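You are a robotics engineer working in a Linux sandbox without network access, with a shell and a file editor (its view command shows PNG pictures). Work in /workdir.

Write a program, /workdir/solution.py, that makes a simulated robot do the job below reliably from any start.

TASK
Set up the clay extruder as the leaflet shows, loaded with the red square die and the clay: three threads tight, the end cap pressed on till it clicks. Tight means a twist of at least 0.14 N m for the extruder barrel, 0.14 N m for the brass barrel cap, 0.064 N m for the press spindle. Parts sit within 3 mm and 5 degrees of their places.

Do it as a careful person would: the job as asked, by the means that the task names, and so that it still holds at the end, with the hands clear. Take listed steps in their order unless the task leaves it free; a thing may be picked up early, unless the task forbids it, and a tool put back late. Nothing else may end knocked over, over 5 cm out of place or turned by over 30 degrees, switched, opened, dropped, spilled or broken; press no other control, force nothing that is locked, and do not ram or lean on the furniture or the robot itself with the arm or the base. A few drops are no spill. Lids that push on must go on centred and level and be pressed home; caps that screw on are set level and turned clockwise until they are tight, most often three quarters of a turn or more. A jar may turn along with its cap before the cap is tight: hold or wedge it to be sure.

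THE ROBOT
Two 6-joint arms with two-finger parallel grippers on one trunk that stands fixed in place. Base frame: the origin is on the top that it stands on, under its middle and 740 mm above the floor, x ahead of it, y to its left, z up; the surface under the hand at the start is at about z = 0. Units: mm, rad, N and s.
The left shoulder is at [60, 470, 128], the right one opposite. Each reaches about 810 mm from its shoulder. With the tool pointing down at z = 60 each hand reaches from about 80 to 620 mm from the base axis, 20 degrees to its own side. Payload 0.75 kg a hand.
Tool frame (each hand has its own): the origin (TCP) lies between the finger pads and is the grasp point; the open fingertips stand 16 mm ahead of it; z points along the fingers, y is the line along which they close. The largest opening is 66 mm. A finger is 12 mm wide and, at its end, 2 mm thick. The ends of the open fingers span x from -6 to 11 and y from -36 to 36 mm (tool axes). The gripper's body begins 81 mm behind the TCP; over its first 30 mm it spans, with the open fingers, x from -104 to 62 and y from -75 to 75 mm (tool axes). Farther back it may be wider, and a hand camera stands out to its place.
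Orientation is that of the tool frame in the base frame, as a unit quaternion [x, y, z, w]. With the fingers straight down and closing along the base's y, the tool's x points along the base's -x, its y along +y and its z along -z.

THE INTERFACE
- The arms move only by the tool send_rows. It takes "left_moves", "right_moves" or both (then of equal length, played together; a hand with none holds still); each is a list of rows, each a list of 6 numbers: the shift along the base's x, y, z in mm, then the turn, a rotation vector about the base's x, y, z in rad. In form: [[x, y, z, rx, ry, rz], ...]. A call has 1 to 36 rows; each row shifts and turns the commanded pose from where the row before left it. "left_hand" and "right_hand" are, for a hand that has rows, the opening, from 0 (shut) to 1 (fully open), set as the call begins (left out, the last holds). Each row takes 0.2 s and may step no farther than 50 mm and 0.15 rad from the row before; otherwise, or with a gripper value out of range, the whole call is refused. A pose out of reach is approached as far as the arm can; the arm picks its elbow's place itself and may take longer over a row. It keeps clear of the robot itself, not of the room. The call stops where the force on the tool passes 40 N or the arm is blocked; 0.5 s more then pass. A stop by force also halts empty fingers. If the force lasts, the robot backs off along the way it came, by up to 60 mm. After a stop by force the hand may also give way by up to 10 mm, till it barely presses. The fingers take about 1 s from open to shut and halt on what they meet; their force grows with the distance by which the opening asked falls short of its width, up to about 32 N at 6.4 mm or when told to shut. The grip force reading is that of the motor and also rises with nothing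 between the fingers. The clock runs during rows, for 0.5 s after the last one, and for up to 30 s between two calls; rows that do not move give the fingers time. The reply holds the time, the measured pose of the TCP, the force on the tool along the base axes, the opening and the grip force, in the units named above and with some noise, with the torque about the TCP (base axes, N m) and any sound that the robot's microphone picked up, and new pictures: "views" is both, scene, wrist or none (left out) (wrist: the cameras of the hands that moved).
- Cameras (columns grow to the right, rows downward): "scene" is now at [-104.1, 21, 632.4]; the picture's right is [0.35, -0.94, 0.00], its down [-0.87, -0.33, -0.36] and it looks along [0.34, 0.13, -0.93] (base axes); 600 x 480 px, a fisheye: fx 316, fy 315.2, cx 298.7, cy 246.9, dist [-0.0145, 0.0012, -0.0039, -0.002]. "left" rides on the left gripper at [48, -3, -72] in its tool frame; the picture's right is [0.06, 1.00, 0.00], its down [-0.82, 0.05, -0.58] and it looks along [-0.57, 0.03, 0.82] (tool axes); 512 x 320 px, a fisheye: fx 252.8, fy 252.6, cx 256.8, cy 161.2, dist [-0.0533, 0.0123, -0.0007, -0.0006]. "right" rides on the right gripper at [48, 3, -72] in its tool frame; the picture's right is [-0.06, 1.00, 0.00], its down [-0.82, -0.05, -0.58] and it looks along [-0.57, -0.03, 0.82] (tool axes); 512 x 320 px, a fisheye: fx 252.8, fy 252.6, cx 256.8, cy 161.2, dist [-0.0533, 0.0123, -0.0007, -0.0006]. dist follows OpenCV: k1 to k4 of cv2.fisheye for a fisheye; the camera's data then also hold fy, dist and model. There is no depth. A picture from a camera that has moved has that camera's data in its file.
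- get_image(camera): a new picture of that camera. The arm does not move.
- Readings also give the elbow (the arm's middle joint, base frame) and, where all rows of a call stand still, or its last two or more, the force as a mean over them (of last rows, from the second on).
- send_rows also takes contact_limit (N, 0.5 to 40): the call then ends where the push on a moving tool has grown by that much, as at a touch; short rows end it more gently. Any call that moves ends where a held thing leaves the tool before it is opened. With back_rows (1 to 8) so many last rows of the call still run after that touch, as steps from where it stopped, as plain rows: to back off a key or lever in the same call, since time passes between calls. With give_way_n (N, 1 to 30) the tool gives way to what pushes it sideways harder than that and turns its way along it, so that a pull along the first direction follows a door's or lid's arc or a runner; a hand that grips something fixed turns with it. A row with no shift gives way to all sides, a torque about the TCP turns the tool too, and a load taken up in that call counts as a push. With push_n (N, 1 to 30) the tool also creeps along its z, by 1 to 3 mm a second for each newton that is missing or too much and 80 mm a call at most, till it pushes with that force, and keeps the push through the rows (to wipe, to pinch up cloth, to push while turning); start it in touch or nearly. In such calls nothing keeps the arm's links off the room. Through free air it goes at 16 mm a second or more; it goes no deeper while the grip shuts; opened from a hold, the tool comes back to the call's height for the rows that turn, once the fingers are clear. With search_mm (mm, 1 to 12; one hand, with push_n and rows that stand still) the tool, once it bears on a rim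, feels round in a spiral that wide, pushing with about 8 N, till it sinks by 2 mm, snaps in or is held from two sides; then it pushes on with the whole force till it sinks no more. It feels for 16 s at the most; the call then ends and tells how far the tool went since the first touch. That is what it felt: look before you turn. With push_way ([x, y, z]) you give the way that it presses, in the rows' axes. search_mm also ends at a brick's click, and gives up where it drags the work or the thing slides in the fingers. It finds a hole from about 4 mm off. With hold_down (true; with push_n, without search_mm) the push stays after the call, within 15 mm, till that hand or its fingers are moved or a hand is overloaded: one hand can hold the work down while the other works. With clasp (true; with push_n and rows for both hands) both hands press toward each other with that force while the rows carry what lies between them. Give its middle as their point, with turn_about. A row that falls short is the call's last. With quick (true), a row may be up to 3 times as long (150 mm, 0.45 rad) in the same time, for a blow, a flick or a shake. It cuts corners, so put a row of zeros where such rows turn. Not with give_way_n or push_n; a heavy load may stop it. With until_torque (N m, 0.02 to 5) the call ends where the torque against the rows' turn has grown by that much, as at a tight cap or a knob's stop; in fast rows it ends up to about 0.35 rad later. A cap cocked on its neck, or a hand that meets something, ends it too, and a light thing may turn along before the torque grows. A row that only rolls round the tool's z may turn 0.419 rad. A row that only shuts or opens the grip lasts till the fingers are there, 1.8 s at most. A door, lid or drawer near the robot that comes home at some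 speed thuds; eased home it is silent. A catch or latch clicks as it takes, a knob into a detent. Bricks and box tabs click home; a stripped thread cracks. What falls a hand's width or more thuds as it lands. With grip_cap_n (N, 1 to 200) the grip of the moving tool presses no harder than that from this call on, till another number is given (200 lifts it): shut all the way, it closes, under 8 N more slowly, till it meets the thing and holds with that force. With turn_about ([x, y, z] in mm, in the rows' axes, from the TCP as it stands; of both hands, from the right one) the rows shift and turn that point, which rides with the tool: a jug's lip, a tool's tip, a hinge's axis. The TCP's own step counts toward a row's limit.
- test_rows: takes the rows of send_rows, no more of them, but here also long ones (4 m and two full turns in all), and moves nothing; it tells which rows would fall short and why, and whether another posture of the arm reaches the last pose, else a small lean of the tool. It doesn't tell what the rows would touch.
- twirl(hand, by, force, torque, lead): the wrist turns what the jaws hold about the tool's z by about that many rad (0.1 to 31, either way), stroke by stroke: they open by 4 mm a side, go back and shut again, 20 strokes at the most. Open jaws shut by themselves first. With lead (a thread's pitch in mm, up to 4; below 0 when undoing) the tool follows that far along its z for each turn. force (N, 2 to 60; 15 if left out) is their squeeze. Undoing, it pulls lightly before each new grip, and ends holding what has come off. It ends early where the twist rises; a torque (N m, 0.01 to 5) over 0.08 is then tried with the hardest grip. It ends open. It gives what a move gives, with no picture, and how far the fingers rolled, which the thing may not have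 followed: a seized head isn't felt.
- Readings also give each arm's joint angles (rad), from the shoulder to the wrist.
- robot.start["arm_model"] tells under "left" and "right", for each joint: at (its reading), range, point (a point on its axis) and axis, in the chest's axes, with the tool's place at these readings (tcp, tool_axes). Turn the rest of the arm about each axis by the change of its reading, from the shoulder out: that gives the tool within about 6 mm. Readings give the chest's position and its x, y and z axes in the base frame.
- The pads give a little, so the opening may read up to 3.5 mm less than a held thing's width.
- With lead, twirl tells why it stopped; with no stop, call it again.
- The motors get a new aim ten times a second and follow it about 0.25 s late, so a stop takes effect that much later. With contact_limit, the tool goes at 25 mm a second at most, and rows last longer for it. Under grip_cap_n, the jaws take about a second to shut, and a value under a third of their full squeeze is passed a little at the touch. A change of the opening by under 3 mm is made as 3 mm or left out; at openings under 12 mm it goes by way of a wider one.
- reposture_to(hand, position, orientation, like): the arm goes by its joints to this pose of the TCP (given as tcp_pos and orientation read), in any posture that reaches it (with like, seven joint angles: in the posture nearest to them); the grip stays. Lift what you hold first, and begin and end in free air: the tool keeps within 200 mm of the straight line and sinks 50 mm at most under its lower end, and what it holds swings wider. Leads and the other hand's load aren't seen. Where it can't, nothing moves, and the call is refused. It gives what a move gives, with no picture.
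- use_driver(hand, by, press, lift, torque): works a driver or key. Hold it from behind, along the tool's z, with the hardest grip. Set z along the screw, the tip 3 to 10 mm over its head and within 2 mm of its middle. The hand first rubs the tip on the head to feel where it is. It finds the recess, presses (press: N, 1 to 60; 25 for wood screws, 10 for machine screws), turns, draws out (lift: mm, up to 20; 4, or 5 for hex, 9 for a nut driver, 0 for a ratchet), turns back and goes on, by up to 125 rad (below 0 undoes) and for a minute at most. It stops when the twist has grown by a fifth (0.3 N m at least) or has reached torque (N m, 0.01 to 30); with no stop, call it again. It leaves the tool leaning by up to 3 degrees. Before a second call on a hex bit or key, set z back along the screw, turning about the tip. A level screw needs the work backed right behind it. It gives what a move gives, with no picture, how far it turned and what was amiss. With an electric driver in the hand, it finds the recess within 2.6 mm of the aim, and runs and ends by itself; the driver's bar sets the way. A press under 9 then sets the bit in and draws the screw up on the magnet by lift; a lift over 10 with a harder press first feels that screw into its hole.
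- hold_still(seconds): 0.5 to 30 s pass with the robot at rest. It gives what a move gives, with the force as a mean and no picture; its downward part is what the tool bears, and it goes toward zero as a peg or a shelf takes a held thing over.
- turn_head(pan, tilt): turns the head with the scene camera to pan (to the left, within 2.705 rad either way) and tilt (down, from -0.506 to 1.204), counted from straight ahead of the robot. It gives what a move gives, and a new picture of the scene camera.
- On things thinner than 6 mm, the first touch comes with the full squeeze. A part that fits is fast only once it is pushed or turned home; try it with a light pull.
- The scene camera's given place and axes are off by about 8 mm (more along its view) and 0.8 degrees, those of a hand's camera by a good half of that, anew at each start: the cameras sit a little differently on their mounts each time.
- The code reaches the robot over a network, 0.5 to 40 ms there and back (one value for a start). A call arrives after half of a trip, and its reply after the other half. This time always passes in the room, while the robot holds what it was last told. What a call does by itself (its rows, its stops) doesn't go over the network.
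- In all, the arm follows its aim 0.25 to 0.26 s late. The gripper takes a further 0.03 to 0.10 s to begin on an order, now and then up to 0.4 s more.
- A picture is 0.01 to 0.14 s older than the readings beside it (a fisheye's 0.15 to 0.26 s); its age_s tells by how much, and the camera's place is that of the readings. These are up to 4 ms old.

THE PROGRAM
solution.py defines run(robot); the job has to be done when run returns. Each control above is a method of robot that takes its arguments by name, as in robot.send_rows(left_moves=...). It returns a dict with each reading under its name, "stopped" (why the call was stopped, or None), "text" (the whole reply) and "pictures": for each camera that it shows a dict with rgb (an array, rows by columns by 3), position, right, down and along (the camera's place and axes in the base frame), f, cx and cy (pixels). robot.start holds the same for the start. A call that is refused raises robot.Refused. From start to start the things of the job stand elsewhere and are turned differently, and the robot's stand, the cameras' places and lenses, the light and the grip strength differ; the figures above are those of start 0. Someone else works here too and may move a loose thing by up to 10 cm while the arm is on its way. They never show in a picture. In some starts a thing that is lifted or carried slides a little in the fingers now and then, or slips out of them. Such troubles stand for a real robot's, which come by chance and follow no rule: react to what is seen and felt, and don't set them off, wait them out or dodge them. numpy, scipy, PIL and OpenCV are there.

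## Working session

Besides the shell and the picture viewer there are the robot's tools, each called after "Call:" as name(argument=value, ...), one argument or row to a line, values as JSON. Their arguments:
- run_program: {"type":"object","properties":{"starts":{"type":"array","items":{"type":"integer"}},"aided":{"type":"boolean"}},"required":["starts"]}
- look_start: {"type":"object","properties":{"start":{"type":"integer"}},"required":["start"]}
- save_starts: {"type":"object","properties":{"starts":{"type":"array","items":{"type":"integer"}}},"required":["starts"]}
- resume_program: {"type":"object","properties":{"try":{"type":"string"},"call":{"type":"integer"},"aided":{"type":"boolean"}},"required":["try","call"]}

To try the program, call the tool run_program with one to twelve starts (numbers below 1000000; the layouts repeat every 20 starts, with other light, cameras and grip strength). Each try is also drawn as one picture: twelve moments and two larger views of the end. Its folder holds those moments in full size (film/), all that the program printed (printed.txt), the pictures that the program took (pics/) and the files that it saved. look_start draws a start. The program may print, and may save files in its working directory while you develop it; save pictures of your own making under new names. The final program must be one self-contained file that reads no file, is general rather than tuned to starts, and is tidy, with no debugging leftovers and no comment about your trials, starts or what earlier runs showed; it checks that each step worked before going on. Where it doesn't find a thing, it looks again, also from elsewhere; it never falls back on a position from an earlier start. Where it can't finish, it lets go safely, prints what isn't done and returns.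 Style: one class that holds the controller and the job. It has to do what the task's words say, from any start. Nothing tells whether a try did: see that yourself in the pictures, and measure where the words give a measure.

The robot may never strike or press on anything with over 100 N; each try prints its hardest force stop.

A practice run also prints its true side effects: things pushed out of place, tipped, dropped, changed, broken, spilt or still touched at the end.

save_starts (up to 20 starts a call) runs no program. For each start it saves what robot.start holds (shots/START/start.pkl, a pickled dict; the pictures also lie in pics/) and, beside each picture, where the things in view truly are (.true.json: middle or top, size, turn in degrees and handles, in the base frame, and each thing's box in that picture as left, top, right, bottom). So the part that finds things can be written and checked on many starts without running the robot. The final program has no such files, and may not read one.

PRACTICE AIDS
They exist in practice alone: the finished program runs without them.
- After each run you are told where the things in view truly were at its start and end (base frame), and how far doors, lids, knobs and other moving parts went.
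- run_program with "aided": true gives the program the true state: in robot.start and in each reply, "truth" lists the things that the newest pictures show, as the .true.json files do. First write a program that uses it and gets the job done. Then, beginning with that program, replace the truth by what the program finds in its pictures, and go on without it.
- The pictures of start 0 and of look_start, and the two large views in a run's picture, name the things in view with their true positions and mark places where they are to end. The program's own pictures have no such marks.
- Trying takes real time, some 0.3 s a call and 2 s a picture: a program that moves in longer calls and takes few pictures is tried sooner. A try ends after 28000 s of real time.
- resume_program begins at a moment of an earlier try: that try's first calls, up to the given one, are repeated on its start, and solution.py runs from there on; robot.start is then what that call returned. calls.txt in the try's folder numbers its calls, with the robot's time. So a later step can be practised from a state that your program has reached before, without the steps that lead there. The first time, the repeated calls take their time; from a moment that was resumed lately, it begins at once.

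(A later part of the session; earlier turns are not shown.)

```bash
cd /workdir/work && cat src/20_things.py; cat dev.py; cat final.sh devsol.sh dropsol.sh
```

```text
# ---------------------------------------------------------------- the things

def kind(solids, patch, colour, spread, folds=0):
    """A thing as it stands on the table.

    patch is the solid that shows its colour: brightness, red and blue as logarithms against the table.
    folds is its rotational symmetry (0: round).
    """
    yaws = [0.0] if patch.kind == 'tube' else span(min(np.pi / folds, TURN / 4), TURN / 36)
    return Record(solids=solids, patch=[patch], colour=colour, spread=spread, folds=folds, rest=pose(),
                  height=max(solid.high for solid in solids), level=0.3 * patch.low + 0.7 * patch.high,
                  yaws=yaws, flips=[0.0], fallen=False)


STAND = ([box(-110.2, 59.2, -61.6, 61.6, 0, 8), box(-25.4, 23.8, 27.5, 37.7, 8, 50),
          box(-25.4, 23.8, -37.7, -27.5, 8, 50), box(35, 42.6, -25.8, 25.8, 8, 21),
          tube(41, 50, 60, 12.8), tube(22.8, 60, 68, 18.7)]
         + [prism(ngon(6, 6, TURN / 12, middle), 8, 11.8) for middle in lattice((-96.1, 46.2), (-49.2, 49.2))])
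TRAY = [prism(rounded(65, 25, 5), 0, 18, sharp=False), mark(rounded(62.5, 22.5, 3), 18)]
DIE = tube(17.75, 0, 18)
WHEEL = [prism(ngon(16, np.tile([25.7, 28.8], 8)), 0, 14, sharp=False), mark(ngon(6, 6.05, TURN / 4), 14)]
SPINDLE = [tube(5, 1.5, 50.1), tube(10.7, 50.1, 65.4), prism(ngon(6, 5.6), 65.4, 79.8), tube(3.4, 79.8, 88.6)]
BLOCK = box(-30, 30, -30, 30, 0, 32)
SPINDLE_IN_BLOCK = 6.0
IN_BLOCK = (0.4, 0.4, 0.2, 0.03, 0.03, 0.1)
LEANS_IN_BLOCK = [pose(13 * UP) @ twist((0, 0, 0, *lean, 0)) @ pose(-13 * UP) for lean in ngon(8, 0.1)]
LEANS_ON_NECK = [twist((0, 0, 4, *lean, 0)) for lean in ngon(12, 0.22)]
LEAFLET_LEAN = np.arctan2(145, 265)
LEAFLET_FACE = pose((-86, 0, 0), about(1, LEAFLET_LEAN - TURN / 4))
LEAFLET_SHEET = box(0, 302, -210, 210, -1, 0)
LEAFLET_GROUND = [box(-95, 600, -225, 225, -1, 300)]

KINDS = {
    'stand': kind(STAND, STAND[0], (-0.36, -0.44, -0.02), (0.3, 0.16, 0.12), folds=1),
    'tray': kind(TRAY, TRAY[0], (0.4, -0.05, 0.11), (0.16, 0.07, 0.08), folds=2),
    'block': kind([BLOCK], BLOCK, (0.1, 0.13, -0.19), (0.25, 0.06, 0.08), folds=4),
    'cap': kind([tube(28.8, 1, 14.9), tube(15.85, 14.9, 36, 6.4), mark(ngon(36, 24.3), 1)], tube(28, 0, 15),
                (-0.35, 0.17, -0.62), (0.3, 0.09, 0.17)),
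    'wheel': kind(WHEEL, tube(27, 0, 14), (-0.72, -0.05, 0.14), (0.22, 0.07, 0.09), folds=2),
    'barrel': kind([tube(27.7, 1, 11, 23), tube(23.15, 11, 88, 18.2)], tube(17.5, 88, 88),
                   (-0.72, -0.04, 0.11), (0.3, 0.07, 0.09)),
    'clay': kind(bevelled(17.6, 50, 2), tube(17.5, 0, 49), (-0.15, 0.37, -0.09), (0.25, 0.08, 0.07)),
    'die': kind(bevelled(18, 18, 1) + [mark(ngon(4, 9.2), 18)], DIE, (-0.17, 0.65, 0.04), (0.27, 0.16, 0.07), folds=4),
    'round die': kind([DIE], DIE, (-0.15, -0.28, 0.45), (0.27, 0.11, 0.14)),
    'triangle die': kind([DIE], DIE, (0.0, 0.1, -0.58), (0.25, 0.07, 0.16)),
    'piston': kind(bevelled(18.1, 12.2, 1) + bevelled(7, 32.2, 1.5, 10.7), tube(18.1, 0, 12),
                   (0.36, -0.05, 0.11), (0.2, 0.07, 0.08)),
    'end cap': kind([tube(10, 1, 13.5), mark(ngon(20, 8), 15.5), mark(ngon(12, 3.6), 1)], tube(10, 0, 14),
                    (-0.11, 0.51, -0.17), (0.25, 0.11, 0.07)),
    'spindle': kind(SPINDLE, SPINDLE[1], (-0.2, -0.04, 0.1), (0.35, 0.06, 0.07), folds=6),
}


def fall_of(leans, *holds):
    """How a part may lie once it has fallen, and how it is turned back.

    leans gives for each angle (degrees) by which it may lie tipped the angle at which the hand lets it go again.
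    holds are heights on its axis where it can be gripped, each with its width there; it is turned by the first.
    """
    return Record(leans={np.radians(tip): np.radians(lean) for tip, lean in leans.items()}, holds=holds)


FALLS = {
    'die': fall_of({90: 40}, (9, 36)),
    'barrel': fall_of({93.3: 17, 180: 105}, (52, 46.3), (26, 46.3), (76, 46.3)),
    'clay': fall_of({90: 14}, (33, 35), (14, 35)),
    'piston': fall_of({120: 46, 90: 30}, (6, 36.2)),
    'cap': fall_of({121: 48, 180: 125}, (8, 57.6), (26, 31.7)),
    'spindle': fall_of({84: 0, 0: 0}, (58, 21.4), (32, 10)),
    'end cap': fall_of({90: 33, 180: 115}, (7.5, 20)),
}
GLEAM, GLEAM_SPREAD = (0.1, -0.08, 0.16), (1.0, 0.07, 0.055)


def tipped(name, tip):
    """A part's pose when it is tipped so far and touches the table, with its middle over the origin."""
    turned = pose(turn=about(1, tip)) @ standing(z=-KINDS[name].height / 2)
    return raised(turned, -apply(turned, outline(KINDS[name].solids, UP, 2)[0])[:, 2].min()) if tip else pose()


def lying_tip(name, where):
    """Of the angles by which a part may be tipped on the table, the one that is nearest to a pose."""
    return 0.0 if upright(where) else min(FALLS[name].leans, key=lambda tip: abs(tip - tip_of(where)) + (tip == 0))


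def perched(name, where):
    """Tells whether a thing in this pose would need more than the table to rest on."""
    tip = lying_tip(name, where)
    return abs(tip - tip_of(where)) > 0.06 or where[2, 3] > tipped(name, tip)[2, 3] + 3


def settled(name, where):
    """The pose into which a part rocks when it is let go on the table at a lean."""
    tips = [tip for tip in FALLS[name].leans if tip < tip_of(where) + 0.1] if name in FALLS else []
    after = standing(yaw=yaw_of(where)) @ tipped(name, max(tips, default=0))
    pivot = min(outline(KINDS[name].solids, UP, 2)[0], key=lambda point: where[2, :3] @ point)
    return pose((apply(where, pivot) - apply(after, pivot)) * (1, 1, 0)) @ after


def variants(name, upset):
    """The kinds of thing that a part may be on the table. Steel that has fallen mirrors the table but for a gleam."""
    if name != 'spindle':
        yield KINDS[name]
    for tip in FALLS[name].leans if upset and name in FALLS else ():
        thing = Record(**{**vars(KINDS[name]), 'patch': KINDS[name].solids, 'rest': tipped(name, tip), 'fallen': True})
        thing.level = apply(thing.rest, thing.height / 2 * UP)[2]
        if 0 < tip < 3:
            thing.yaws, thing.flips = span(TURN / 4, TURN / 36), [0.0, np.pi]
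        if name in ('barrel', 'spindle'):
            thing.patch, thing.colour, thing.spread = [tube(breadth(name) / 2, 0, thing.height)], GLEAM, GLEAM_SPREAD
        yield thing


def on_table(name, where, doubt):
    """How doubtful the pose of a loose thing is that is within about so many mm of a pose."""
    yaw = 0.25 if name == 'wheel' else 0.1 if KINDS[name].folds or not upright(where) else 1e-4
    if perched(name, where):
        return doubt, doubt, 3, 0.002 + 0.08 * where[2, 2] ** 2, 0.08, yaw
    return (doubt, doubt, 0.2, 0.002, 0.002, yaw) if upright(where) else (doubt, doubt, 0.4, 0.002, 0.01, yaw)


def on_extruder(name):
    """How doubtful the pose of a part is that has been set on the extruder."""
    if name == 'tray':
        return 4, 2, 0.3, 0.005, 0.005, 0.04
    return 0.5, 0.5, {'die': 3, 'wheel': 6}.get(name, 0.7), 0.015, 0.015, 0.1 if KINDS[name].folds else 1e-4


def breadth(name):
    """How far a thing reaches from its axis."""
    return norm(outline(KINDS[name].solids, UP, 16)[0][:, :2], axis=1).max()


def step_of(tips, width, force, rims, rest, seat, ways=0, behind=0.0, pitch=0.0, twist_needed=0.0):
    """How a part is gripped and fitted.

    tips: height of the fingertips above its foot; ways: the number of ways round to grip it (0: any);
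    behind: how far behind its middle it is gripped. The heights of its foot on the extruder: rims, where it
    can bear on an edge on its way down; rest, where the hand sets it down; seat, where it ends.
    """
    return Record(tips=tips, width=width, force=force, rims=rims, rest=rest, seat=seat, ways=ways, behind=behind,
                  pitch=pitch, twist_needed=twist_needed)


STEPS = {
    'tray': step_of(10.5, 50, 28, [8], 8, 8, ways=2, behind=32),
    'die': step_of(9, 36, 32, [68], 61, 60),
    'barrel': step_of(60, 46.3, 32, [68], 66, 60, pitch=2, twist_needed=0.14),
    'clay': step_of(36, 35, 5, [148], 114, 78),
    'piston': step_of(15, 14, 32, [148], 133, 128),
    'cap': step_of(19, 31.7, 32, [148], 145, 139, pitch=2, twist_needed=0.14),
    'spindle': step_of(51, 21.4, 32, [175], 174, 162, pitch=3, twist_needed=0.064),
    'wheel': step_of(3.5, 56, 28, [251, 242], 228, 228, ways=8),
    'end cap': step_of(4.2, 20, 28, [251], 244.5, 242.5),
}
ORDER = tuple(STEPS)
BYSTANDERS = ('round die', 'triangle die')
STEPS.update(dict.fromkeys(BYSTANDERS, STEPS['die']))
TILTS = (0.0, 0.13, 0.26, 0.39, 0.52, -0.26, -0.45)
RIGHTING_TILTS = (-0.55, -0.38, -0.2, 0.0, 0.3, 0.55, 0.75, 0.95)
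ASIDE_TURNS = np.linspace(0, TURN, 24, endpoint=False)
TRAY_SEAT, TRAY_SLIDE = -30.3, 84.0
TRAY_LANE = [box(-195, -100, -42, 42, 0, 100)]
TABLE = [box(-2000, 2000, -2000, 2000, -100, 0)]
BEYOND_WORK_AREA = [box(-900, 900, -900, -630, 0, 900), box(440, 900, -900, 900, 0, 900),
                    box(320, 440, -900, 900, 0, 120)]
TABLE_POINTS = lattice(np.arange(40, 480, 8), np.arange(-440, 440, 8), [0])
EXACT = (0.15, 0.15, 0.15, 0.001, 0.001, 0.001)
FASTENED = ('barrel', 'cap', 'spindle', 'end cap')
FREE_TWIST = 0.06
PECKS = np.vstack([np.zeros((2, 3)), np.c_[ngon(5, 1.8)[[0, 2, 4, 1, 3]], np.zeros(5)]])


def resting(name, yaw=0.0):
    """Where the hand sets a part down, in the stand's axes, for one turn or many."""
    return pose((TRAY_SEAT * (name == 'tray'), 0, STEPS[name].rest), about(2, yaw))


def entering(name, yaw=0.0):
    """Where a part's fitting begins."""
    return pose(((TRAY_SEAT - TRAY_SLIDE) * (name == 'tray'), 0, STEPS[name].rims[0] + 6), about(2, yaw))


def lying_grasps(name, tip, height, azimuths, tilts, above=0.0):
    """Tool poses in a fallen part's axes that grip it at a height of its axis, or so far above that."""
    lying = tipped(name, tip)
    pinches = pose(apply(lying, height * UP) + above * UP, pointing(azimuths, tilts))
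    return inv(lying) @ pinches @ pose(-PINCH - 2.5 * UP)


def shifting_grasps(name, tip):
    """Yields widths, grasps and their costs for taking a fallen part away from what it lies against.

    The hand may lean to either side, and it may grip a short roll by its ends.
    """
    azimuths, tilts, rolls = lattice((0, np.pi), span(0.5, 0.25), span(0.6, 0.2)).T
    for height, width in FALLS[name].holds:
        grasps = pose(turn=about(2, rolls)) @ lying_grasps(name, tip, height, azimuths, tilts)
        yield width, grasps, tilts ** 2 + 4 * rolls ** 2
    if name in ('die', 'clay', 'end cap') and tip < 2:
        length, (azimuths, tilts) = KINDS[name].height, lattice((-TURN / 4, TURN / 4), span(0.8, 0.2)).T
        yield length, lying_grasps(name, tip, length / 2, azimuths, tilts, breadth(name) - 9), 1 + tilts ** 2


def headroom(name):
    """How far over its grasp the hand clears a part."""
    return KINDS[name].height - STEPS[name].tips + 10

import sys,os,pickle,time,traceback,json
sys.path.insert(0,'/workdir/work')
import numpy as np, cv2
import job
from job import *
np.set_printoptions(precision=1,suppress=True,linewidth=220)
TN={'tray':'catch tray','block':'spindle block','cap':'brass barrel cap','wheel':'hand wheel','barrel':'extruder barrel','clay':'terracotta clay roll','die':'square die','spindle':'press spindle'}
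LOG=open('log.txt','a')
def log(*a):
    print(f'[{P.n}]',*a,file=LOG,flush=True)
class P:
    n=0
class Proxy:
    def __init__(s,r): s.r=r; s.start=r.start; s.Refused=r.Refused; s.truth={}; s.when={}; s.pic=None
    def __getattr__(s,k):
        f=getattr(s.r,k)
        def g(**kw):
            rep=f(**kw); P.n+=1
            for t in rep.get('truth') or []: s.truth[t['name']]=t; s.when[t['name']]=P.n
            for c in (rep.get('pictures') or {}).values(): s.pic=c
            if rep.get('stopped'): log('STOP',k,rep['stopped'])
            for line in rep['text'].split('\n'):
                if 'sound' in line.lower() or 'hear' in line.lower(): log('SOUND',line,rep.get('heard'))
            return rep
        return g
def overlay(view,items,name,scale=2):
    im=cv2.resize((255*(view.rgb[:,:,::-1]/255.)**.75).astype(np.uint8),None,fx=scale,fy=scale,interpolation=cv2.INTER_CUBIC)
    for frame,solids in items:
        try: px=edges_of(view,frame,solids,1.2)[1]
        except Exception: continue
        for u,v in (px+.5)*scale:
            if 0<=u<im.shape[1] and 0<=v<im.shape[0]: im[int(v),int(u)]=(255,0,255)
    cv2.imwrite(name,im,[cv2.IMWRITE_JPEG_QUALITY,92,cv2.IMWRITE_JPEG_SAMPLING_FACTOR,cv2.IMWRITE_JPEG_SAMPLING_FACTOR_444])
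_mv=job.make_view
def mv(p):
    v=_mv(p); v.rgb=p['rgb']; v.n=P.n; v.k=0; return v
job.make_view=mv
_fit=job.fit
SAVE=[False]; DUMP=[True]
def fit2(view,solids,place,mean,cov,reaches,blockers=()):
    r=_fit(view,solids,place,mean,cov,reaches,blockers)
    if view.rgb.shape[1]==512:
        view.k+=1; who=sys._getframe(1).f_code.co_name
        if who=='register': who=sys._getframe(2).f_code.co_name
        if who=='recognise' and r.found<.5: return r
        d=untwist(inv(place(mean))@place(r.state))
        log(f' fit {view.n}_{view.k} {who} found {r.found:.2f} merit {r.merit:.2f} moved',d[:3],np.degrees(d[3:]))
        if DUMP[0]:
            nm=[k for k,t in KINDS.items() if t.solids is solids]; nm=nm[0] if nm else who
            cam=view.camera(view.eye.state) if hasattr(view,'eye') else None
            pickle.dump(dict(name=nm,who=who,rgb=view.rgb,mask=np.packbits(view.mask),focal=view.focal,middle=view.middle,bend=view.bend,frame=place(r.state),prior=place(mean),found=r.found,cam=cam,blockers=blockers,solids=solids),open(f'f{view.n:04d}_{view.k}.pkl','wb'))
        if SAVE[0]: overlay(view,[(place(r.state),solids)],f'o{view.n:04d}_{view.k}.jpg')
    return r
job.fit=fit2
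class Dev(ExtruderJob):
    def tr(s,name):
        t=s.robot.truth.get(TN.get(name,name)); return t and (t['centre'],t['yaw'],t['tilt'],t['foot_top_z'])
    def ft(s,arm):
        r=s.reply; n=arm.name
        return f"F{np.array(r.get(n+'_mean force',r[n+'_ft_force']))} T{np.round(r[n+'_wrist_torque'],2).tolist()} open {r[n+'_opening']} grip {r[n+'_finger_force']}"
    def follow(s,arm,path,*a,**k):
        q0=s.posture(arm); out=super().follow(arm,path,*a,**k)
        if len(path):
            q=s.posture(arm); e=s.tool(arm)[:3,3]-s.tool(arm,path[-1])[:3,3]
            f=sys._getframe(1); f=f.f_back if f.f_code.co_name=='glide' else f
            log('  go',arm.name[0],f.f_code.co_name,len(path),'at',s.tool(arm)[:3,3],'err',e,'dq',(1000*(q-path[-1])).round().astype(int))
        return out
    def mark(s,label):
        d={k:v for k,v in s.__dict__.items() if k not in('robot','reply','overviews','setbacks')}
        pickle.dump((P.n,d),open(f'ck_{label}.pkl','wb')); log('CHECKPOINT',label)
    def restore(s,folder,label):
        P.n,d=pickle.load(open(f'/workdir/runs/{folder}/ck_{label}.pkl','rb')); s.__dict__.update(d)
    def foot(s,arm): return s.held_at(arm)[:3,3]
    def trace(s,arm,name,turned,felt,excess):
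        log('  tw',name,round(turned/TURN,3),felt[-1],round(excess[-1],2),s.foot(arm),s.opening(arm))
    def trace2(s,arm,name,off):
        log('INSPECT',name,off[:3],np.degrees(off[3:]),'truth',s.tr(name),'stand',s.stand[:2,3])
        if name in ('wheel','end cap') and s.tr('wheel') and s.tr('spindle'): log('HEX',name,(s.tr('wheel')[1]-s.tr('spindle')[1]+30)%60-30,s.tr('wheel')[1],s.tr('spindle')[1],'believed',[round(np.degrees(yaw_of(s.stand@s.fitted[n]))) for n in ('wheel','spindle') if n in s.fitted])
    def trace3(s,arm,yaws):
        t=s.tr('spindle'); z=(t[1] if t else 0)+30
        log('YAWS',(np.degrees(yaws)-z+30)%60-30,'final %.1f'%((np.degrees(yaw_of(s.places['spindle']))-z+30)%60-30))
    def setback(s,e):
        log('SETBACK',type(e).__name__ if type(e) is not RuntimeError else '',e,'<',' '.join(f.name for f in traceback.extract_tb(e.__traceback__)[1:]))
    def advance(s,name):
        s.mark(f'{P.n}'); log('ADVANCE',name,'t',s.reply['t']); super().advance(name)
    def take(s,name,to_fit):
        arm=super().take(name,to_fit); T=s.tool(arm)
        log('TOOK',name,arm.name,'fit' if to_fit else 'aside','at',(T@arm.grip)[:3,3],'tilt %.2f'%np.arccos(-T[2,2]),'yaw %.0f'%np.degrees(yaw_of(T@arm.grip)),s.ft(arm),s.tr(name)); return arm
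    def check_grip(s,arm):
        g=arm.grip; v=super().check_grip(arm); d=untwist(inv(g)@arm.grip)
        if norm(d[:3])>1.5 or norm(d[3:])>.04: log('SLID',arm.held,d[:3],np.degrees(d[3:]),s.tr(arm.held))
        t=s.tr(arm.held); W=s.tool(arm)@arm.grip
        if t: log(' GRIP',arm.held,'est-true',apply(W,(0,0,KINDS[arm.held].height/2))-t[0],'lean %.1f true %s'%(np.degrees(np.arccos(W[2,2])),t[2]),'at',s.foot(arm))
        return v
    def lower(s,arm,goal,rims):
        n=P.n; ok=super().lower(arm,goal,rims); at=s.held_at(arm)
        log('LOWER',arm.held,ok,P.n-n,s.foot(arm),'lean %.0f'%np.degrees(np.arccos(at[2,2])),s.ft(arm),s.tr(arm.held)); return ok
    def screw(s,arm,yaw):
        super().screw(arm,yaw); log('TIGHT',arm.held,s.ft(arm))
    def survey(s):
        super().survey(); log('SURVEY missing',s.missing())
        for n in s.upset:
            w=s.places.get(n); log('UPSET',n,None if w is None else (apply(w,KINDS[n].height/2*UP),round(np.degrees(tip_of(w))),round(np.degrees(yaw_of(w)))),'truth',s.tr(n))
    def identify(s,name):
        super().identify(name)
        if name in s.upset:
            w=s.places[name]; log('EXAM',name,apply(w,KINDS[name].height/2*UP),round(np.degrees(tip_of(w))),round(np.degrees(yaw_of(w))),'truth',s.tr(name))
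    def run(s):
        super().run(); log('FINAL',*[f"{n} {s.tr(n)[0][2]:.0f} yaw {s.tr(n)[1]:.0f} tilt {s.tr(n)[2]}" for n in ('die',) if s.tr(n)],'age',s.robot.when.get('square die'))
    def txt(s): return ' | '.join(l for l in s.reply['text'].split('\n') if not any(l.startswith(k) for k in ('left_','right_','t:','chest','head','truth')))[:500]
def guard(f):
    try: f()
    except Exception:
        log(traceback.format_exc()); print('EXC',traceback.format_exc()[-400:])
class Drop(Dev):
    """dev test: lets parts fall on their way, then runs the normal recovery till they stand again"""
    armed=None
    def glide(s,arm,path,ease=1):
        if s.armed and arm.held==s.armed and sys._getframe(1).f_code.co_name=='travel':
            s.armed=None; k=max(1,int(len(path)*s.rng.uniform(.15,.6)))
            s.follow(arm,path[:k]); log('DROP',arm.held,'at',(s.tool(arm)@arm.grip)[:3,3])
            s.follow(arm,path[k:k+3],**{arm.name+'_hand':1.0}); s.reply=s.robot.hold_still(seconds=2); s.set_fingers(arm,0)
            raise RuntimeError('dropped on purpose')
        return super().glide(arm,path,ease)
    def recover(s,name,drop=True):
        dropped=not drop
        for attempt in range(8):
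            try:
                if not s.informed:
                    s.take_stock(keep=attempt%3!=2 and name in [a.held for a in s.arms]); s.informed=True
                if name in s.fitted: return
                if dropped and name in s.places and upright(s.places[name]) and not any(a.held for a in s.arms):
                    if name=='spindle' or s.mounted(name): s.examine2(name); return
                    if s.examine2(name): return
                if not dropped: s.armed=name; dropped=True
                s.advance(name)
            except (RuntimeError,s.robot.Refused) as e:
                s.setback(e); s.informed=False
    def examine2(s,name):
        if name in FALLS and name in s.loose():
            s.identify(name); return upright(s.places[name])
        plan=s.choose(name,s.arms,False); s.set_fingers(plan.arm,66)
        s.hover(plan.arm,s.places[name]@plan.grasp,plan.over+55,plan.over); s.examine(plan.arm,name,8)
        return upright(s.places[name])
    def drops(s,names):
        s.rng=np.random.default_rng(int(abs(s.reply['left_tcp_pos'][0]*1000)))
        for name in s.rng.permutation(names).tolist():
            s.recover(name); s.armed=None; log('RESULT',name,s.tr(name)); 
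        s.persist(s.tidy)
        for arm in s.arms:
            s.persist(lambda: s.free_hand(arm,keep=False)); s.persist(lambda: s.park(arm))
class DropJob(Dev):
    """dev test: the whole job, letting each part fall once early in its carry"""
    def glide(s,arm,path,ease=1):
        if arm.held in s.todo and arm.lean is None and sys._getframe(1).f_code.co_name=='travel' and len(path)>5:
            s.todo.remove(arm.held); k=min(int(s.rng.integers(3,11)),len(path)-3)
            s.follow(arm,path[:k]); log('DROP',arm.held,'at',(s.tool(arm)@arm.grip)[:3,3])
            s.follow(arm,path[k:k+2],**{arm.name+'_hand':1.0}); s.reply=s.robot.hold_still(seconds=2); s.set_fingers(arm,0)
            raise RuntimeError('dropped on purpose')
        return super().glide(arm,path,ease)
    def go(s,names):
        s.rng=np.random.default_rng(int(abs(s.reply['left_tcp_pos'][0]*1000))); s.todo=set(names); s.run()
class Perch(Drop):
    """dev test: lets each part go just over the plate's edge, the plate or the block, then runs the recovery"""
    def toss(s,name):
        arm=s.pick(name,False); s.check_grip(arm); s.upset.add(name); s.moved.discard(name); rng=s.rng
        for _ in range(300):
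            u=rng.uniform()
            if u<.2 and not s.spindle_in_block: p=s.places['block'][:3,3]+np.r_[rng.normal(0,14,2),32]
            else:
                p=np.r_[rng.uniform(-130,80),rng.uniform(-82,82),8]
                if abs(p[1])<30 and -95<p[0]<45: continue
                p=apply(s.stand,p)
            w=standing(*p[:2],p[2]+rng.uniform(6,70),rng.uniform(0,TURN))@pose(turn=about(1,rng.uniform(0,.5)))
            q=s.postures(arm,w@inv(arm.grip))
            if awkwardness(q)<3 and s.clearance(arm,q,66,s.obstacles(arm),s.load(arm))[0]>4: break
        s.travel(arm,q); log('DROP',name,'at',(s.tool(arm)@arm.grip)[:3,3])
        s.set_fingers(arm,66); s.reply=s.robot.hold_still(seconds=2); arm.held=None; s.dropped.add(name); s.informed=False
    def run1(s,name):
        tossed=False
        for attempt in range(9):
            try:
                if not s.informed:
                    s.take_stock(keep=attempt%3!=2 and name in [a.held for a in s.arms]); s.informed=True
                arm=next((a for a in s.arms if a.held==name),None)
                if arm: s.set_aside(arm)
                elif not tossed: s.toss(name); tossed=True; continue
                else:
                    s.mark(f'{P.n}'); log('ADVANCE',name,'t',s.reply['t'])
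                    if name in s.upset: s.identify(name)
                    w=s.places[name]; direct=not upright(w) and s.in_the_way(name) is None
                    arm=s.pick(name,direct); s.check_grip(arm); s.set_aside(arm)
                    if not direct: s.moved.add(name)
                if tossed and upright(s.places[name]): return True
            except s.setbacks as e:
                s.setback(e); s.informed=False
    def go(s,names,first=()):
        s.rng=np.random.default_rng(int(abs(s.reply['left_tcp_pos'][0]*1000)))
        if first and s.rng.uniform()<.5: first=()
        for name in first: s.fit_part(name)
        for name in s.rng.permutation([n for n in names if n not in first]).tolist():
            ok=s.run1(name); log('RESULT',name,ok,s.tr(name))
            if not ok: s.fitted.setdefault(name,standing(z=-500)); s.places.pop(name,None); s.upset.discard(name)
        for arm in s.arms:
            s.persist(lambda: s.free_hand(arm,keep=False)); s.persist(lambda: s.park(arm))
def _t4(s,name,results):
    t=s.tr(name); best=max(results,key=lambda r:r.merit)
    log('LEANS',name,'merit',[round(float(r.merit),2) for r in results],'found',[round(float(r.found),2) for r in results],'tip %.1f'%np.degrees(tip_of(best.pose)),'err',t and apply(best.pose,KINDS[name].height/2*UP)-t[0],'true tilt',t and t[2])
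Dev.trace4=_t4
class BlockDrop(Drop):
    """dev test: lets the spindle fall back into its block"""
    def go(s,count):
        rng=np.random.default_rng(int(abs(s.reply['left_tcp_pos'][0]*1000))); name='spindle'
        for k in range(count):
            tossed=False
            for attempt in range(8):
                try:
                    if not s.informed:
                        s.take_stock(keep=False); s.informed=True
                    if not tossed and s.spindle_in_block:
                        arm=s.take(name,False); s.rise(arm,rng.uniform(8,30),6); a=rng.uniform(0,TURN)
                        s.glide(arm,s.line(arm,pose(rng.uniform(0,6)*np.r_[np.cos(a),np.sin(a),0])@s.tool(arm),3))
                        log('DROP',name,'at',(s.tool(arm)@arm.grip)[:3,3]); s.set_fingers(arm,50); s.rise(arm,70); tossed=True
                        arm.held=None; s.upset.add(name); s.dropped.add(name); s.spindle_in_block=True; s.informed=False; continue
                    s.mark(f'{P.n}'); log('ADVANCE',name,'t',s.reply['t'])
                    if name in s.upset and name in s.loose(): s.identify(name)
                    arm=s.pick(name,s.in_the_way(name) is None); s.check_grip(arm); s.set_aside(arm)
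                    if s.spindle_in_block and tossed: log('RESULT',name,attempt,s.tr(name),s.tr('block')); break
                except s.setbacks as e:
                    s.setback(e); s.informed=False
        for arm in s.arms:
            s.persist(lambda: s.free_hand(arm,keep=False)); s.persist(lambda: s.park(arm))
#!/bin/bash
# writes the self-contained program
cd /workdir/work; ./build.sh; grep -v 'self\.trace[234]\?(' job.py > /workdir/solution.py; awk 'length>120{print FILENAME": "FNR" too long"}' /workdir/solution.py
#!/bin/bash
cd /workdir/work; ./build.sh; cat > /workdir/solution.py <<'E'
import sys; sys.path.insert(0,'/workdir/work')
from dev import *
def run(robot):
    guard(Dev(Proxy(robot)).run)
E
#!/bin/bash
cd /workdir/work; ./build.sh; cat > /workdir/solution.py <<F
import sys; sys.path.insert(0,'/workdir/work')
from dev import *
SAVE[0]=DUMP[0]=${2:-True}
def run(robot):
    guard(lambda: DropJob(Proxy(robot)).go($1))
F
```

```bash
cd /workdir/work && cat src/70_handling.py; cat off.py
```

```text
    # -------- choosing grasps

    def pick_costs(self, arm, name, tools, opening):
        """What it costs to come down to each tool pose and to lift the part from there."""
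        joints = np.array([self.postures(arm, backed(tools, share * (headroom(name) + 15))) for share in (0, 0.5, 1)])
        costs = awkwardness(joints).max(0)
        for posture in arm.shunned:
            costs += 12 * np.exp(-(norm(joints[0] - posture, axis=1) / 0.25) ** 2)
        fine = np.isfinite(costs)
        if fine.any():
            obstacles = self.obstacles(arm, (name,))
            gaps = np.min([self.clearance(arm, some[fine], opening, obstacles) for some in joints], 0)
            costs[fine] += np.where(gaps > 1, 0.04 * np.maximum(12 - gaps, 0) ** 2, np.inf)
        return costs

    def seat_yaws(self, name):
        """The turns that a part may have on the extruder."""
        if name == 'wheel' and 'spindle' in self.fitted:
            return yaw_of(self.fitted['spindle']) + TURN / 12 + np.arange(6) * TURN / 6
        return np.linspace(0, TURN, {'tray': 2, 'die': 4}.get(name, 72), endpoint=False)

    def nearest_yaw(self, name, yaw):
        return yaw + min(wrap(self.seat_yaws(name) - yaw), key=abs)

    def seat_costs(self, arm, name, grasp, yaws):
        """What it costs to fit a part that is held so, for each turn of the part."""
        joints = np.array([self.postures(arm, self.stand @ where(name, yaws) @ grasp) for where in (resting, entering)])
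        costs = awkwardness(joints).max(0)
        fine = np.isfinite(costs)
        if fine.any():
            obstacles = self.obstacles(arm, (name,) if name == 'tray' else (name, 'stand'))
            gaps = np.min([self.clearance(arm, some[fine], STEPS[name].width + 10, obstacles) for some in joints], 0)
            costs[fine] += np.where(gaps > 2, 0.02 * np.maximum(12 - gaps, 0) ** 2, np.inf)
        return costs

    def fitting_costs(self, arm, name, tilt, azimuths):
        """What it costs to fit a part that is gripped from each azimuth; a thread needs room to turn."""
        costs = self.seat_costs(arm, name, grasp_of(STEPS[name], 0, tilt), np.linspace(0, TURN, 72, endpoint=False))
        turned = np.round((azimuths[:, None] + self.seat_yaws(name)) / TURN * 72).astype(int) % 72
        return costs[turned].min(1) + (25 / max(np.isfinite(costs).sum() - 8, 0.01) if STEPS[name].pitch else 0)

    def spots(self, arm, name, lean):
        """Poses (spots by turns) at which a part can be set aside, clear of everything, and what they cost."""
        turns = pose(turn=about(2, ASIDE_TURNS)) @ tipped(name, lean)
        size = breadth(name) + KINDS[name].height / 2 * np.sin(lean)
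        if name in BYSTANDERS:
            return self.first_places[name] @ turns[None], 20 * abs(wrap(ASIDE_TURNS))
        if name == 'spindle' and not lean:
            return raised(self.places['block'] @ turns[None], SPINDLE_IN_BLOCK), 0
        points = lattice(np.arange(120, 460, 20), span(400, 20), [0])
        extruder = [tube(85, 0, 250)] + TRAY_LANE * ('tray' not in self.fitted)
        spare = room(self.obstacles(arm, (name,)) + [(extruder, self.stand)], points + 4 * UP) - size
        crowding = 0.002 * np.maximum(55 - spare, 0) ** 2 + 100 * (spare < 12)
        order, chosen = crowding + abs(points[:, 1]) / 150, []
        for _ in range(16):
            chosen.append(order.argmin())
            order[norm(points - points[chosen[-1]], axis=1) < 45] = np.inf
        return pose(points[chosen])[:, None] @ turns, crowding[chosen, None]

    def aside_costs(self, arm, name, spots, grasp, width):
        """What it costs to set a part that is held so at each of the poses that spots gives."""
        places, crowding = spots
        costs = self.pick_costs(arm, name, places.reshape(-1, 4, 4) @ grasp, min(width + 14, FULL_OPENING))
        return costs.reshape(len(places), -1) + crowding

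    def standing_grasps(self, arm, name, to_fit):
        """The width of a standing part, its grasps and what they cost, if asked with the cost of fitting it."""
        step = STEPS[name]
        azimuths = np.linspace(0, TURN, step.ways or 24, endpoint=False)
        holds = lattice(TILTS, [0] if to_fit else np.unique(step.behind * np.arange(3)))
        costs = np.repeat(tilt_cost(holds[:, 0]) + holds[:, 1] / 100, len(azimuths))
        if to_fit:
            costs += np.concatenate([self.fitting_costs(arm, name, tilt, azimuths) for tilt in TILTS])
        return step.width, np.concatenate([grasp_of(step, azimuths, tilt, ahead) for tilt, ahead in holds]), costs

    def righting_grasps(self, arm, name, tip, lean):
        """The width of a fallen part, grasps from either end and what it costs to turn it to a lean with each."""
        (height, width), spots = FALLS[name].holds[0], self.spots(arm, name, lean)
        azimuths, tilts = lattice((0, np.pi), RIGHTING_TILTS).T
        grasps = lying_grasps(name, tip, height, azimuths, tilts)
        later = [self.aside_costs(arm, name, spots, grasp, width).min()
                 + (np.pi - tip_of(tipped(name, lean) @ grasp)) ** 2 for grasp in grasps]
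        return width, grasps, tilts ** 2 + later

    def plans(self, name, arms, places, to_fit=True):
        """Yields the best way to pick a part at each of some poses that are all tipped alike.

        If it has fallen, the plan tells at what lean it is to be let go again.
        """
        tip = lying_tip(name, places[0])
        if not tip:
            lean, options = None, [(arm, *self.standing_grasps(arm, name, to_fit)) for arm in arms]
        elif to_fit:
            lean = FALLS[name].leans[tip]
            options = [(arm, *self.righting_grasps(arm, name, tip, lean)) for arm in arms]
        else:
            lean, options = tip, [(arm, *some) for arm in arms for some in shifting_grasps(name, tip)]
        for where in places:
            best = Record(cost=100.0, arm=None, lean=lean, over=45 if tip else headroom(name))
            for arm, width, grasps, later in options:
                grasps, later = grasps[later < best.cost], later[later < best.cost]
                later = later + 0.05 * abs(self.postures(arm, where @ grasps) - self.posture(arm))[:, 5]
                for spare, extra in ((18, 0), (9, 0.6), (5, 6)):
                    opening = min(width + spare, FULL_OPENING)
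                    costs = self.pick_costs(arm, name, where @ grasps, opening) + later + extra
                    if (costs < best.cost).any():
                        best.arm, best.width, best.grasp = arm, width, grasps[costs.argmin()]
                        best.cost, best.opening = costs.min(), opening
            yield best

    def plan(self, name, arms, to_fit=True):
        return next(self.plans(name, arms, [self.places[name]], to_fit))

    def handiest(self, name, where):
        """A round part that stands on its head may be taken to have any turn: the one at which it is best gripped."""
        places = where @ pose(turn=about(2, ASIDE_TURNS[:12]))
        return places[np.argmin([plan.cost for plan in self.plans(name, self.arms, places)])]

    def choose(self, name, arms, to_fit):
        """The best plan that the robot's own body allows."""
        for _ in range(20):
            plan = self.plan(name, arms, to_fit)
            if plan.arm is None:
                break
            arm, tool = plan.arm, self.places[name] @ plan.grasp
            above, plan.posture = self.postures(arm, np.array([backed(tool, plan.over + 15), backed(tool, -2)]))
            self.park(self.other(arm))
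            if not self.falls_short(arm, [*self.leg(arm, self.posture(arm), above, 80), plan.posture]):
                return plan
            arm.shunned.append(plan.posture)
        if len(arms) > 1:
            self.forget(name)
        raise RuntimeError(f'the {name} cannot be gripped where it stands')

    # -------- picking and carrying

    def hover(self, arm, tool, highest, lowest):
        """Goes over a tool pose, as high between two heights as the arm reaches."""
        stops = self.postures(arm, np.array([backed(tool, height) for height in np.linspace(highest, lowest, 6)]))
        gaps = self.clearance(arm, stops, self.opening(arm), self.obstacles(arm), self.load(arm))
        fine = within_range(stops) & (gaps > min(gaps[-1], 10) - 1)
        self.travel(arm, stops[fine.argmax() if fine.any() else -1])

    def examine(self, arm, name, doubt):
        """Measures by the hand's camera where a part is."""
        view, mounted = self.hand_view(arm), self.mounted(name)
        subject = 'block' if name == 'spindle' and self.spindle_in_block else name
        self.sight_stand(view)
        doubt = on_extruder(name) if mounted else on_table(subject, self.places[subject], doubt)
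        if not self.measure(view, subject, doubt):
            if not mounted:
                self.forget(subject)
            raise RuntimeError(f'the {name} is not where it was')
        if not mounted:
            self.put(subject, self.places[subject])
        if subject == name:
            return
        found = self.find_lean(view, name, LEANS_IN_BLOCK, IN_BLOCK)
        if not self.measure(view, name, IN_BLOCK) and found < 0.45:
            if name in self.upset:
                self.spindle_in_block = False
                self.forget(name)
            self.upset.add(name)
            raise RuntimeError('the spindle is not seen in its block')

    def close_on(self, arm, name, width):
        self.set_fingers(arm, 0, grip_cap_n=STEPS[name].force)
        if not -5 < self.opening(arm) - width < 3:
            raise RuntimeError(f'the fingers did not close on the {name}')

    def take(self, name, to_fit):
        """Grips a part, choosing the grasp anew as the part is measured ever better. Gives the arm."""
        plan = self.choose(name, self.arms, to_fit)
        arm = plan.arm
        try:
            for height, doubt in ((55 if plan.lean is None else 5, 8), (0, 3)):
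                self.set_fingers(arm, FULL_OPENING if height else plan.opening)
                self.hover(arm, self.places[name] @ plan.grasp, plan.over + height, plan.over)
                self.examine(arm, name, doubt)
                plan = self.choose(name, [arm], to_fit)
            tool = self.places[name] @ plan.grasp
            self.set_fingers(arm, plan.opening)
            if norm(row_between(tool, self.tool(arm))[3:]) > 0.15:
                self.hover(arm, tool, plan.over, plan.over)
            self.settle(arm, backed(tool, plan.over), tolerance=1.2)
            self.glide(arm, self.line(arm, backed(tool, 1.5), 6))
            self.settle(arm, tool, tolerance=1.2 if plan.lean is None else 2)
            self.close_on(arm, name, plan.width)
        except RuntimeError:
            arm.shunned.append(plan.posture)
            raise
        uncentred = untwist(inv(self.tool(arm)) @ tool) * (1, 0, 1, 0, 1, 1)
        arm.held, arm.grip, arm.width, arm.lean = name, twist(uncentred) @ inv(plan.grasp), plan.width, plan.lean
        del self.places[name]
        self.upset -= {name} if plan.lean is None else set()
        self.spindle_in_block &= name != 'spindle'
        return arm

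    def pick(self, name, to_fit):
        arm = self.take(name, to_fit)
        self.rise(arm, 45 if name == 'spindle' else 25, 6)
        return arm

    def check_grip(self, arm):
        """Measures how the part lies in the fingers. Gives the picture, with the part masked.

        A part can slide the way it falls and pivot between the pads. Its apparent size tells little, so the fit
        may also shift it along the line of sight, and that shift is dropped.
        """
        view, thing = self.hand_view(arm), KINDS[arm.held]
        fall, sight, middle = -self.tool(arm)[2, :3], PINCH - arm.mount[:3, 3], pose(PINCH)
        blockers = [(self.stack(), inv(view.camera(arm.state)) @ self.stand)]

        def held(state):
            return pose(state[6] * fall) @ middle @ twist(state) @ inv(middle) @ arm.grip

        def place(state):
            return inv(arm.mount) @ pose(state[7] * sight) @ held(state)

        def guess(doubt, reaches):
            return fit(view, thing.solids, place, np.zeros(8), np.diag(doubt) ** 2, reaches, blockers)

        same = guess([0.2, 0.5, 0.2, 0.006, 0.006, 0.015, 0.2, 0.015], (3, 2, 2))
        slid = guess([0.3, 0.6, 0.3, 0.02, 0.13, 0.04, 4, 0.015], (6, 4, 3, 2, 2))
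        result = slid if slid.merit > same.merit + 0.04 else same
        if result.found < 0.5:
            knocked = guess([3, 1, 3, 0.03, 0.25, 0.06, 4, 0.015], (6, 4, 3, 2, 2))
            result = knocked if knocked.merit > result.merit + 0.1 else result
        if result.found > 0.35:
            arm.grip = held(result.state)
        elif arm.held not in self.upset:
            self.upset.add(arm.held)
            raise RuntimeError(f'the {arm.held} is not seen in the fingers')
        view.mask |= grown(silhouette(view, place(result.state), thing.solids), 3)
        return view

    def carry(self, arm, goal):
        """Carries the held part to a pose in the stand's axes, correcting by the hand's camera on the way down."""
        goal = self.stand @ goal
        self.hover(arm, goal @ inv(arm.grip), 30, 0)
        self.sight_stand(self.check_grip(arm))
        self.glide(arm, self.line(arm, raised(goal, 1.5) @ inv(arm.grip), 6))
        for _ in range(2):
            self.sight_stand(self.check_grip(arm))
            self.settle(arm, goal @ inv(arm.grip), arm.grip[:3, 3], 1.5)

    def bring(self, arm):
        """Carries the held part to where its fitting begins. Gives its turn there, or None if the hand can't fit it."""
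        name = arm.held
        self.check_grip(arm)
        yaws = self.seat_yaws(name)
        costs = self.seat_costs(arm, name, inv(arm.grip), yaws)
        if STEPS[name].pitch:
            strokes = self.strokes(arm, name, resting(name) @ inv(arm.grip), yaws)
            costs += 2 * abs(strokes - 0.75 * strokes.max())
        if not np.isfinite(costs.min()):
            return None
        self.carry(arm, entering(name, yaws[costs.argmin()]))
        return yaws[costs.argmin()]

    def let_go(self, arm, where):
        """Opens the fingers on a part that has been set at a pose in the stand's axes, and lifts the hand off it."""
        name = arm.held
        self.relax(arm)
        self.set_fingers(arm, max(self.opening(arm), arm.width) + 14)
        arm.held, self.places[name] = None, self.stand @ where
        self.rise(arm, headroom(name) + 15)

    def free_spot(self, arm):
        """Where to set the held part aside: well clear of everything, and so that a hand can go on with it."""
        name, (places, crowding) = arm.held, self.spots(arm, arm.held, arm.lean or 0)
        alike_turns = len(ASIDE_TURNS) if upright(settled(name, places[0, 0])) else 3
        for _ in range(4):
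            costs = self.aside_costs(arm, name, (places, crowding), inv(arm.grip), self.opening(arm))
            costs = costs.reshape(-1, alike_turns)
            fine = costs.min(1) < 100
            if fine.any():
                break
            places = raised(places, 4)
        else:
            raise RuntimeError(f'there is no free place for the {name}')
        places = places.reshape(-1, alike_turns, 4, 4)[fine, costs[fine].argmin(1)]
        plans = self.plans(name, self.arms, [settled(name, place) for place in places])
        return places[np.argmin(costs[fine].min(1) + [min(plan.cost, 20) for plan in plans])]

    def set_aside(self, arm):
        """Sets the held part on a free spot of the table, or the spindle back into its block."""
        name, goal = arm.held, inv(self.stand) @ self.free_spot(arm)
        rims = [BLOCK.high] * (name == 'spindle' and not arm.lean)
        self.carry(arm, raised(goal, rims[0] - goal[2, 3] + 10 if rims else 10))
        if rims:
            self.measure(self.check_grip(arm), 'block', on_table('block', self.places['block'], 4))
            goal[:2, 3] = (inv(self.stand) @ self.places['block'])[:2, 3]
        if not self.lower(arm, goal, rims) and self.held_at(arm)[2, 3] > goal[2, 3] + 12:
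            raise RuntimeError(f'the {name} does not go down')
        self.spindle_in_block |= bool(rims)
        self.let_go(arm, goal if rims else settled(name, goal))
import sys,pickle,json,time
from job import *
np.set_printoptions(precision=1,suppress=True,linewidth=220)
TN={'tray':'catch tray','block':'spindle block','cap':'brass barrel cap','wheel':'hand wheel','barrel':'extruder barrel','clay':'terracotta clay roll','die':'square die','spindle':'press spindle'}
TR=json.load(open('/workdir/work/truth.json'))
def make(s):
    st=pickle.load(open(f'/workdir/shots/{s}/start.pkl','rb'))
    j=ExtruderJob(Record(start=st,Refused=KeyError)); T=TR[str(s)]
    c=T['round die']['centre']; j.stand=standing(c[0]+100,c[1]-200)
    for n in KINDS:
        t=T.get(TN.get(n,n))
        if t: j.places[n]=standing(t['centre'][0],t['centre'][1],6*(n=='spindle'),np.radians(t['yaw']+90*(n=='tray')))
    t=T.get('leaflet')
    if t: j.leaflet=standing(t['centre'][0],t['centre'][1],0,np.radians(t['yaw']+90))
    for a in j.arms:
        j.reply=dict(j.reply); P=pose((300,400*a.side,240),pointing(-.3*a.side,0))
        j.reply[a.name+'_tcp_pos']=P[:3,3]; j.reply[a.name+'_orientation']=Rotation.from_matrix(P[:3,:3]).as_quat()
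    return j
def at(folder,label):
    j=at0(folder,label); j.dropped=j.dropped if isinstance(j.dropped,set) else set(j.upset); return j
def at0(folder,label):
    j=make(int(folder.split('start')[1])%20); j.__dict__.update(pickle.load(open(f'/workdir/runs/{folder}/ck_{label}.pkl','rb'))[1]); return j
```

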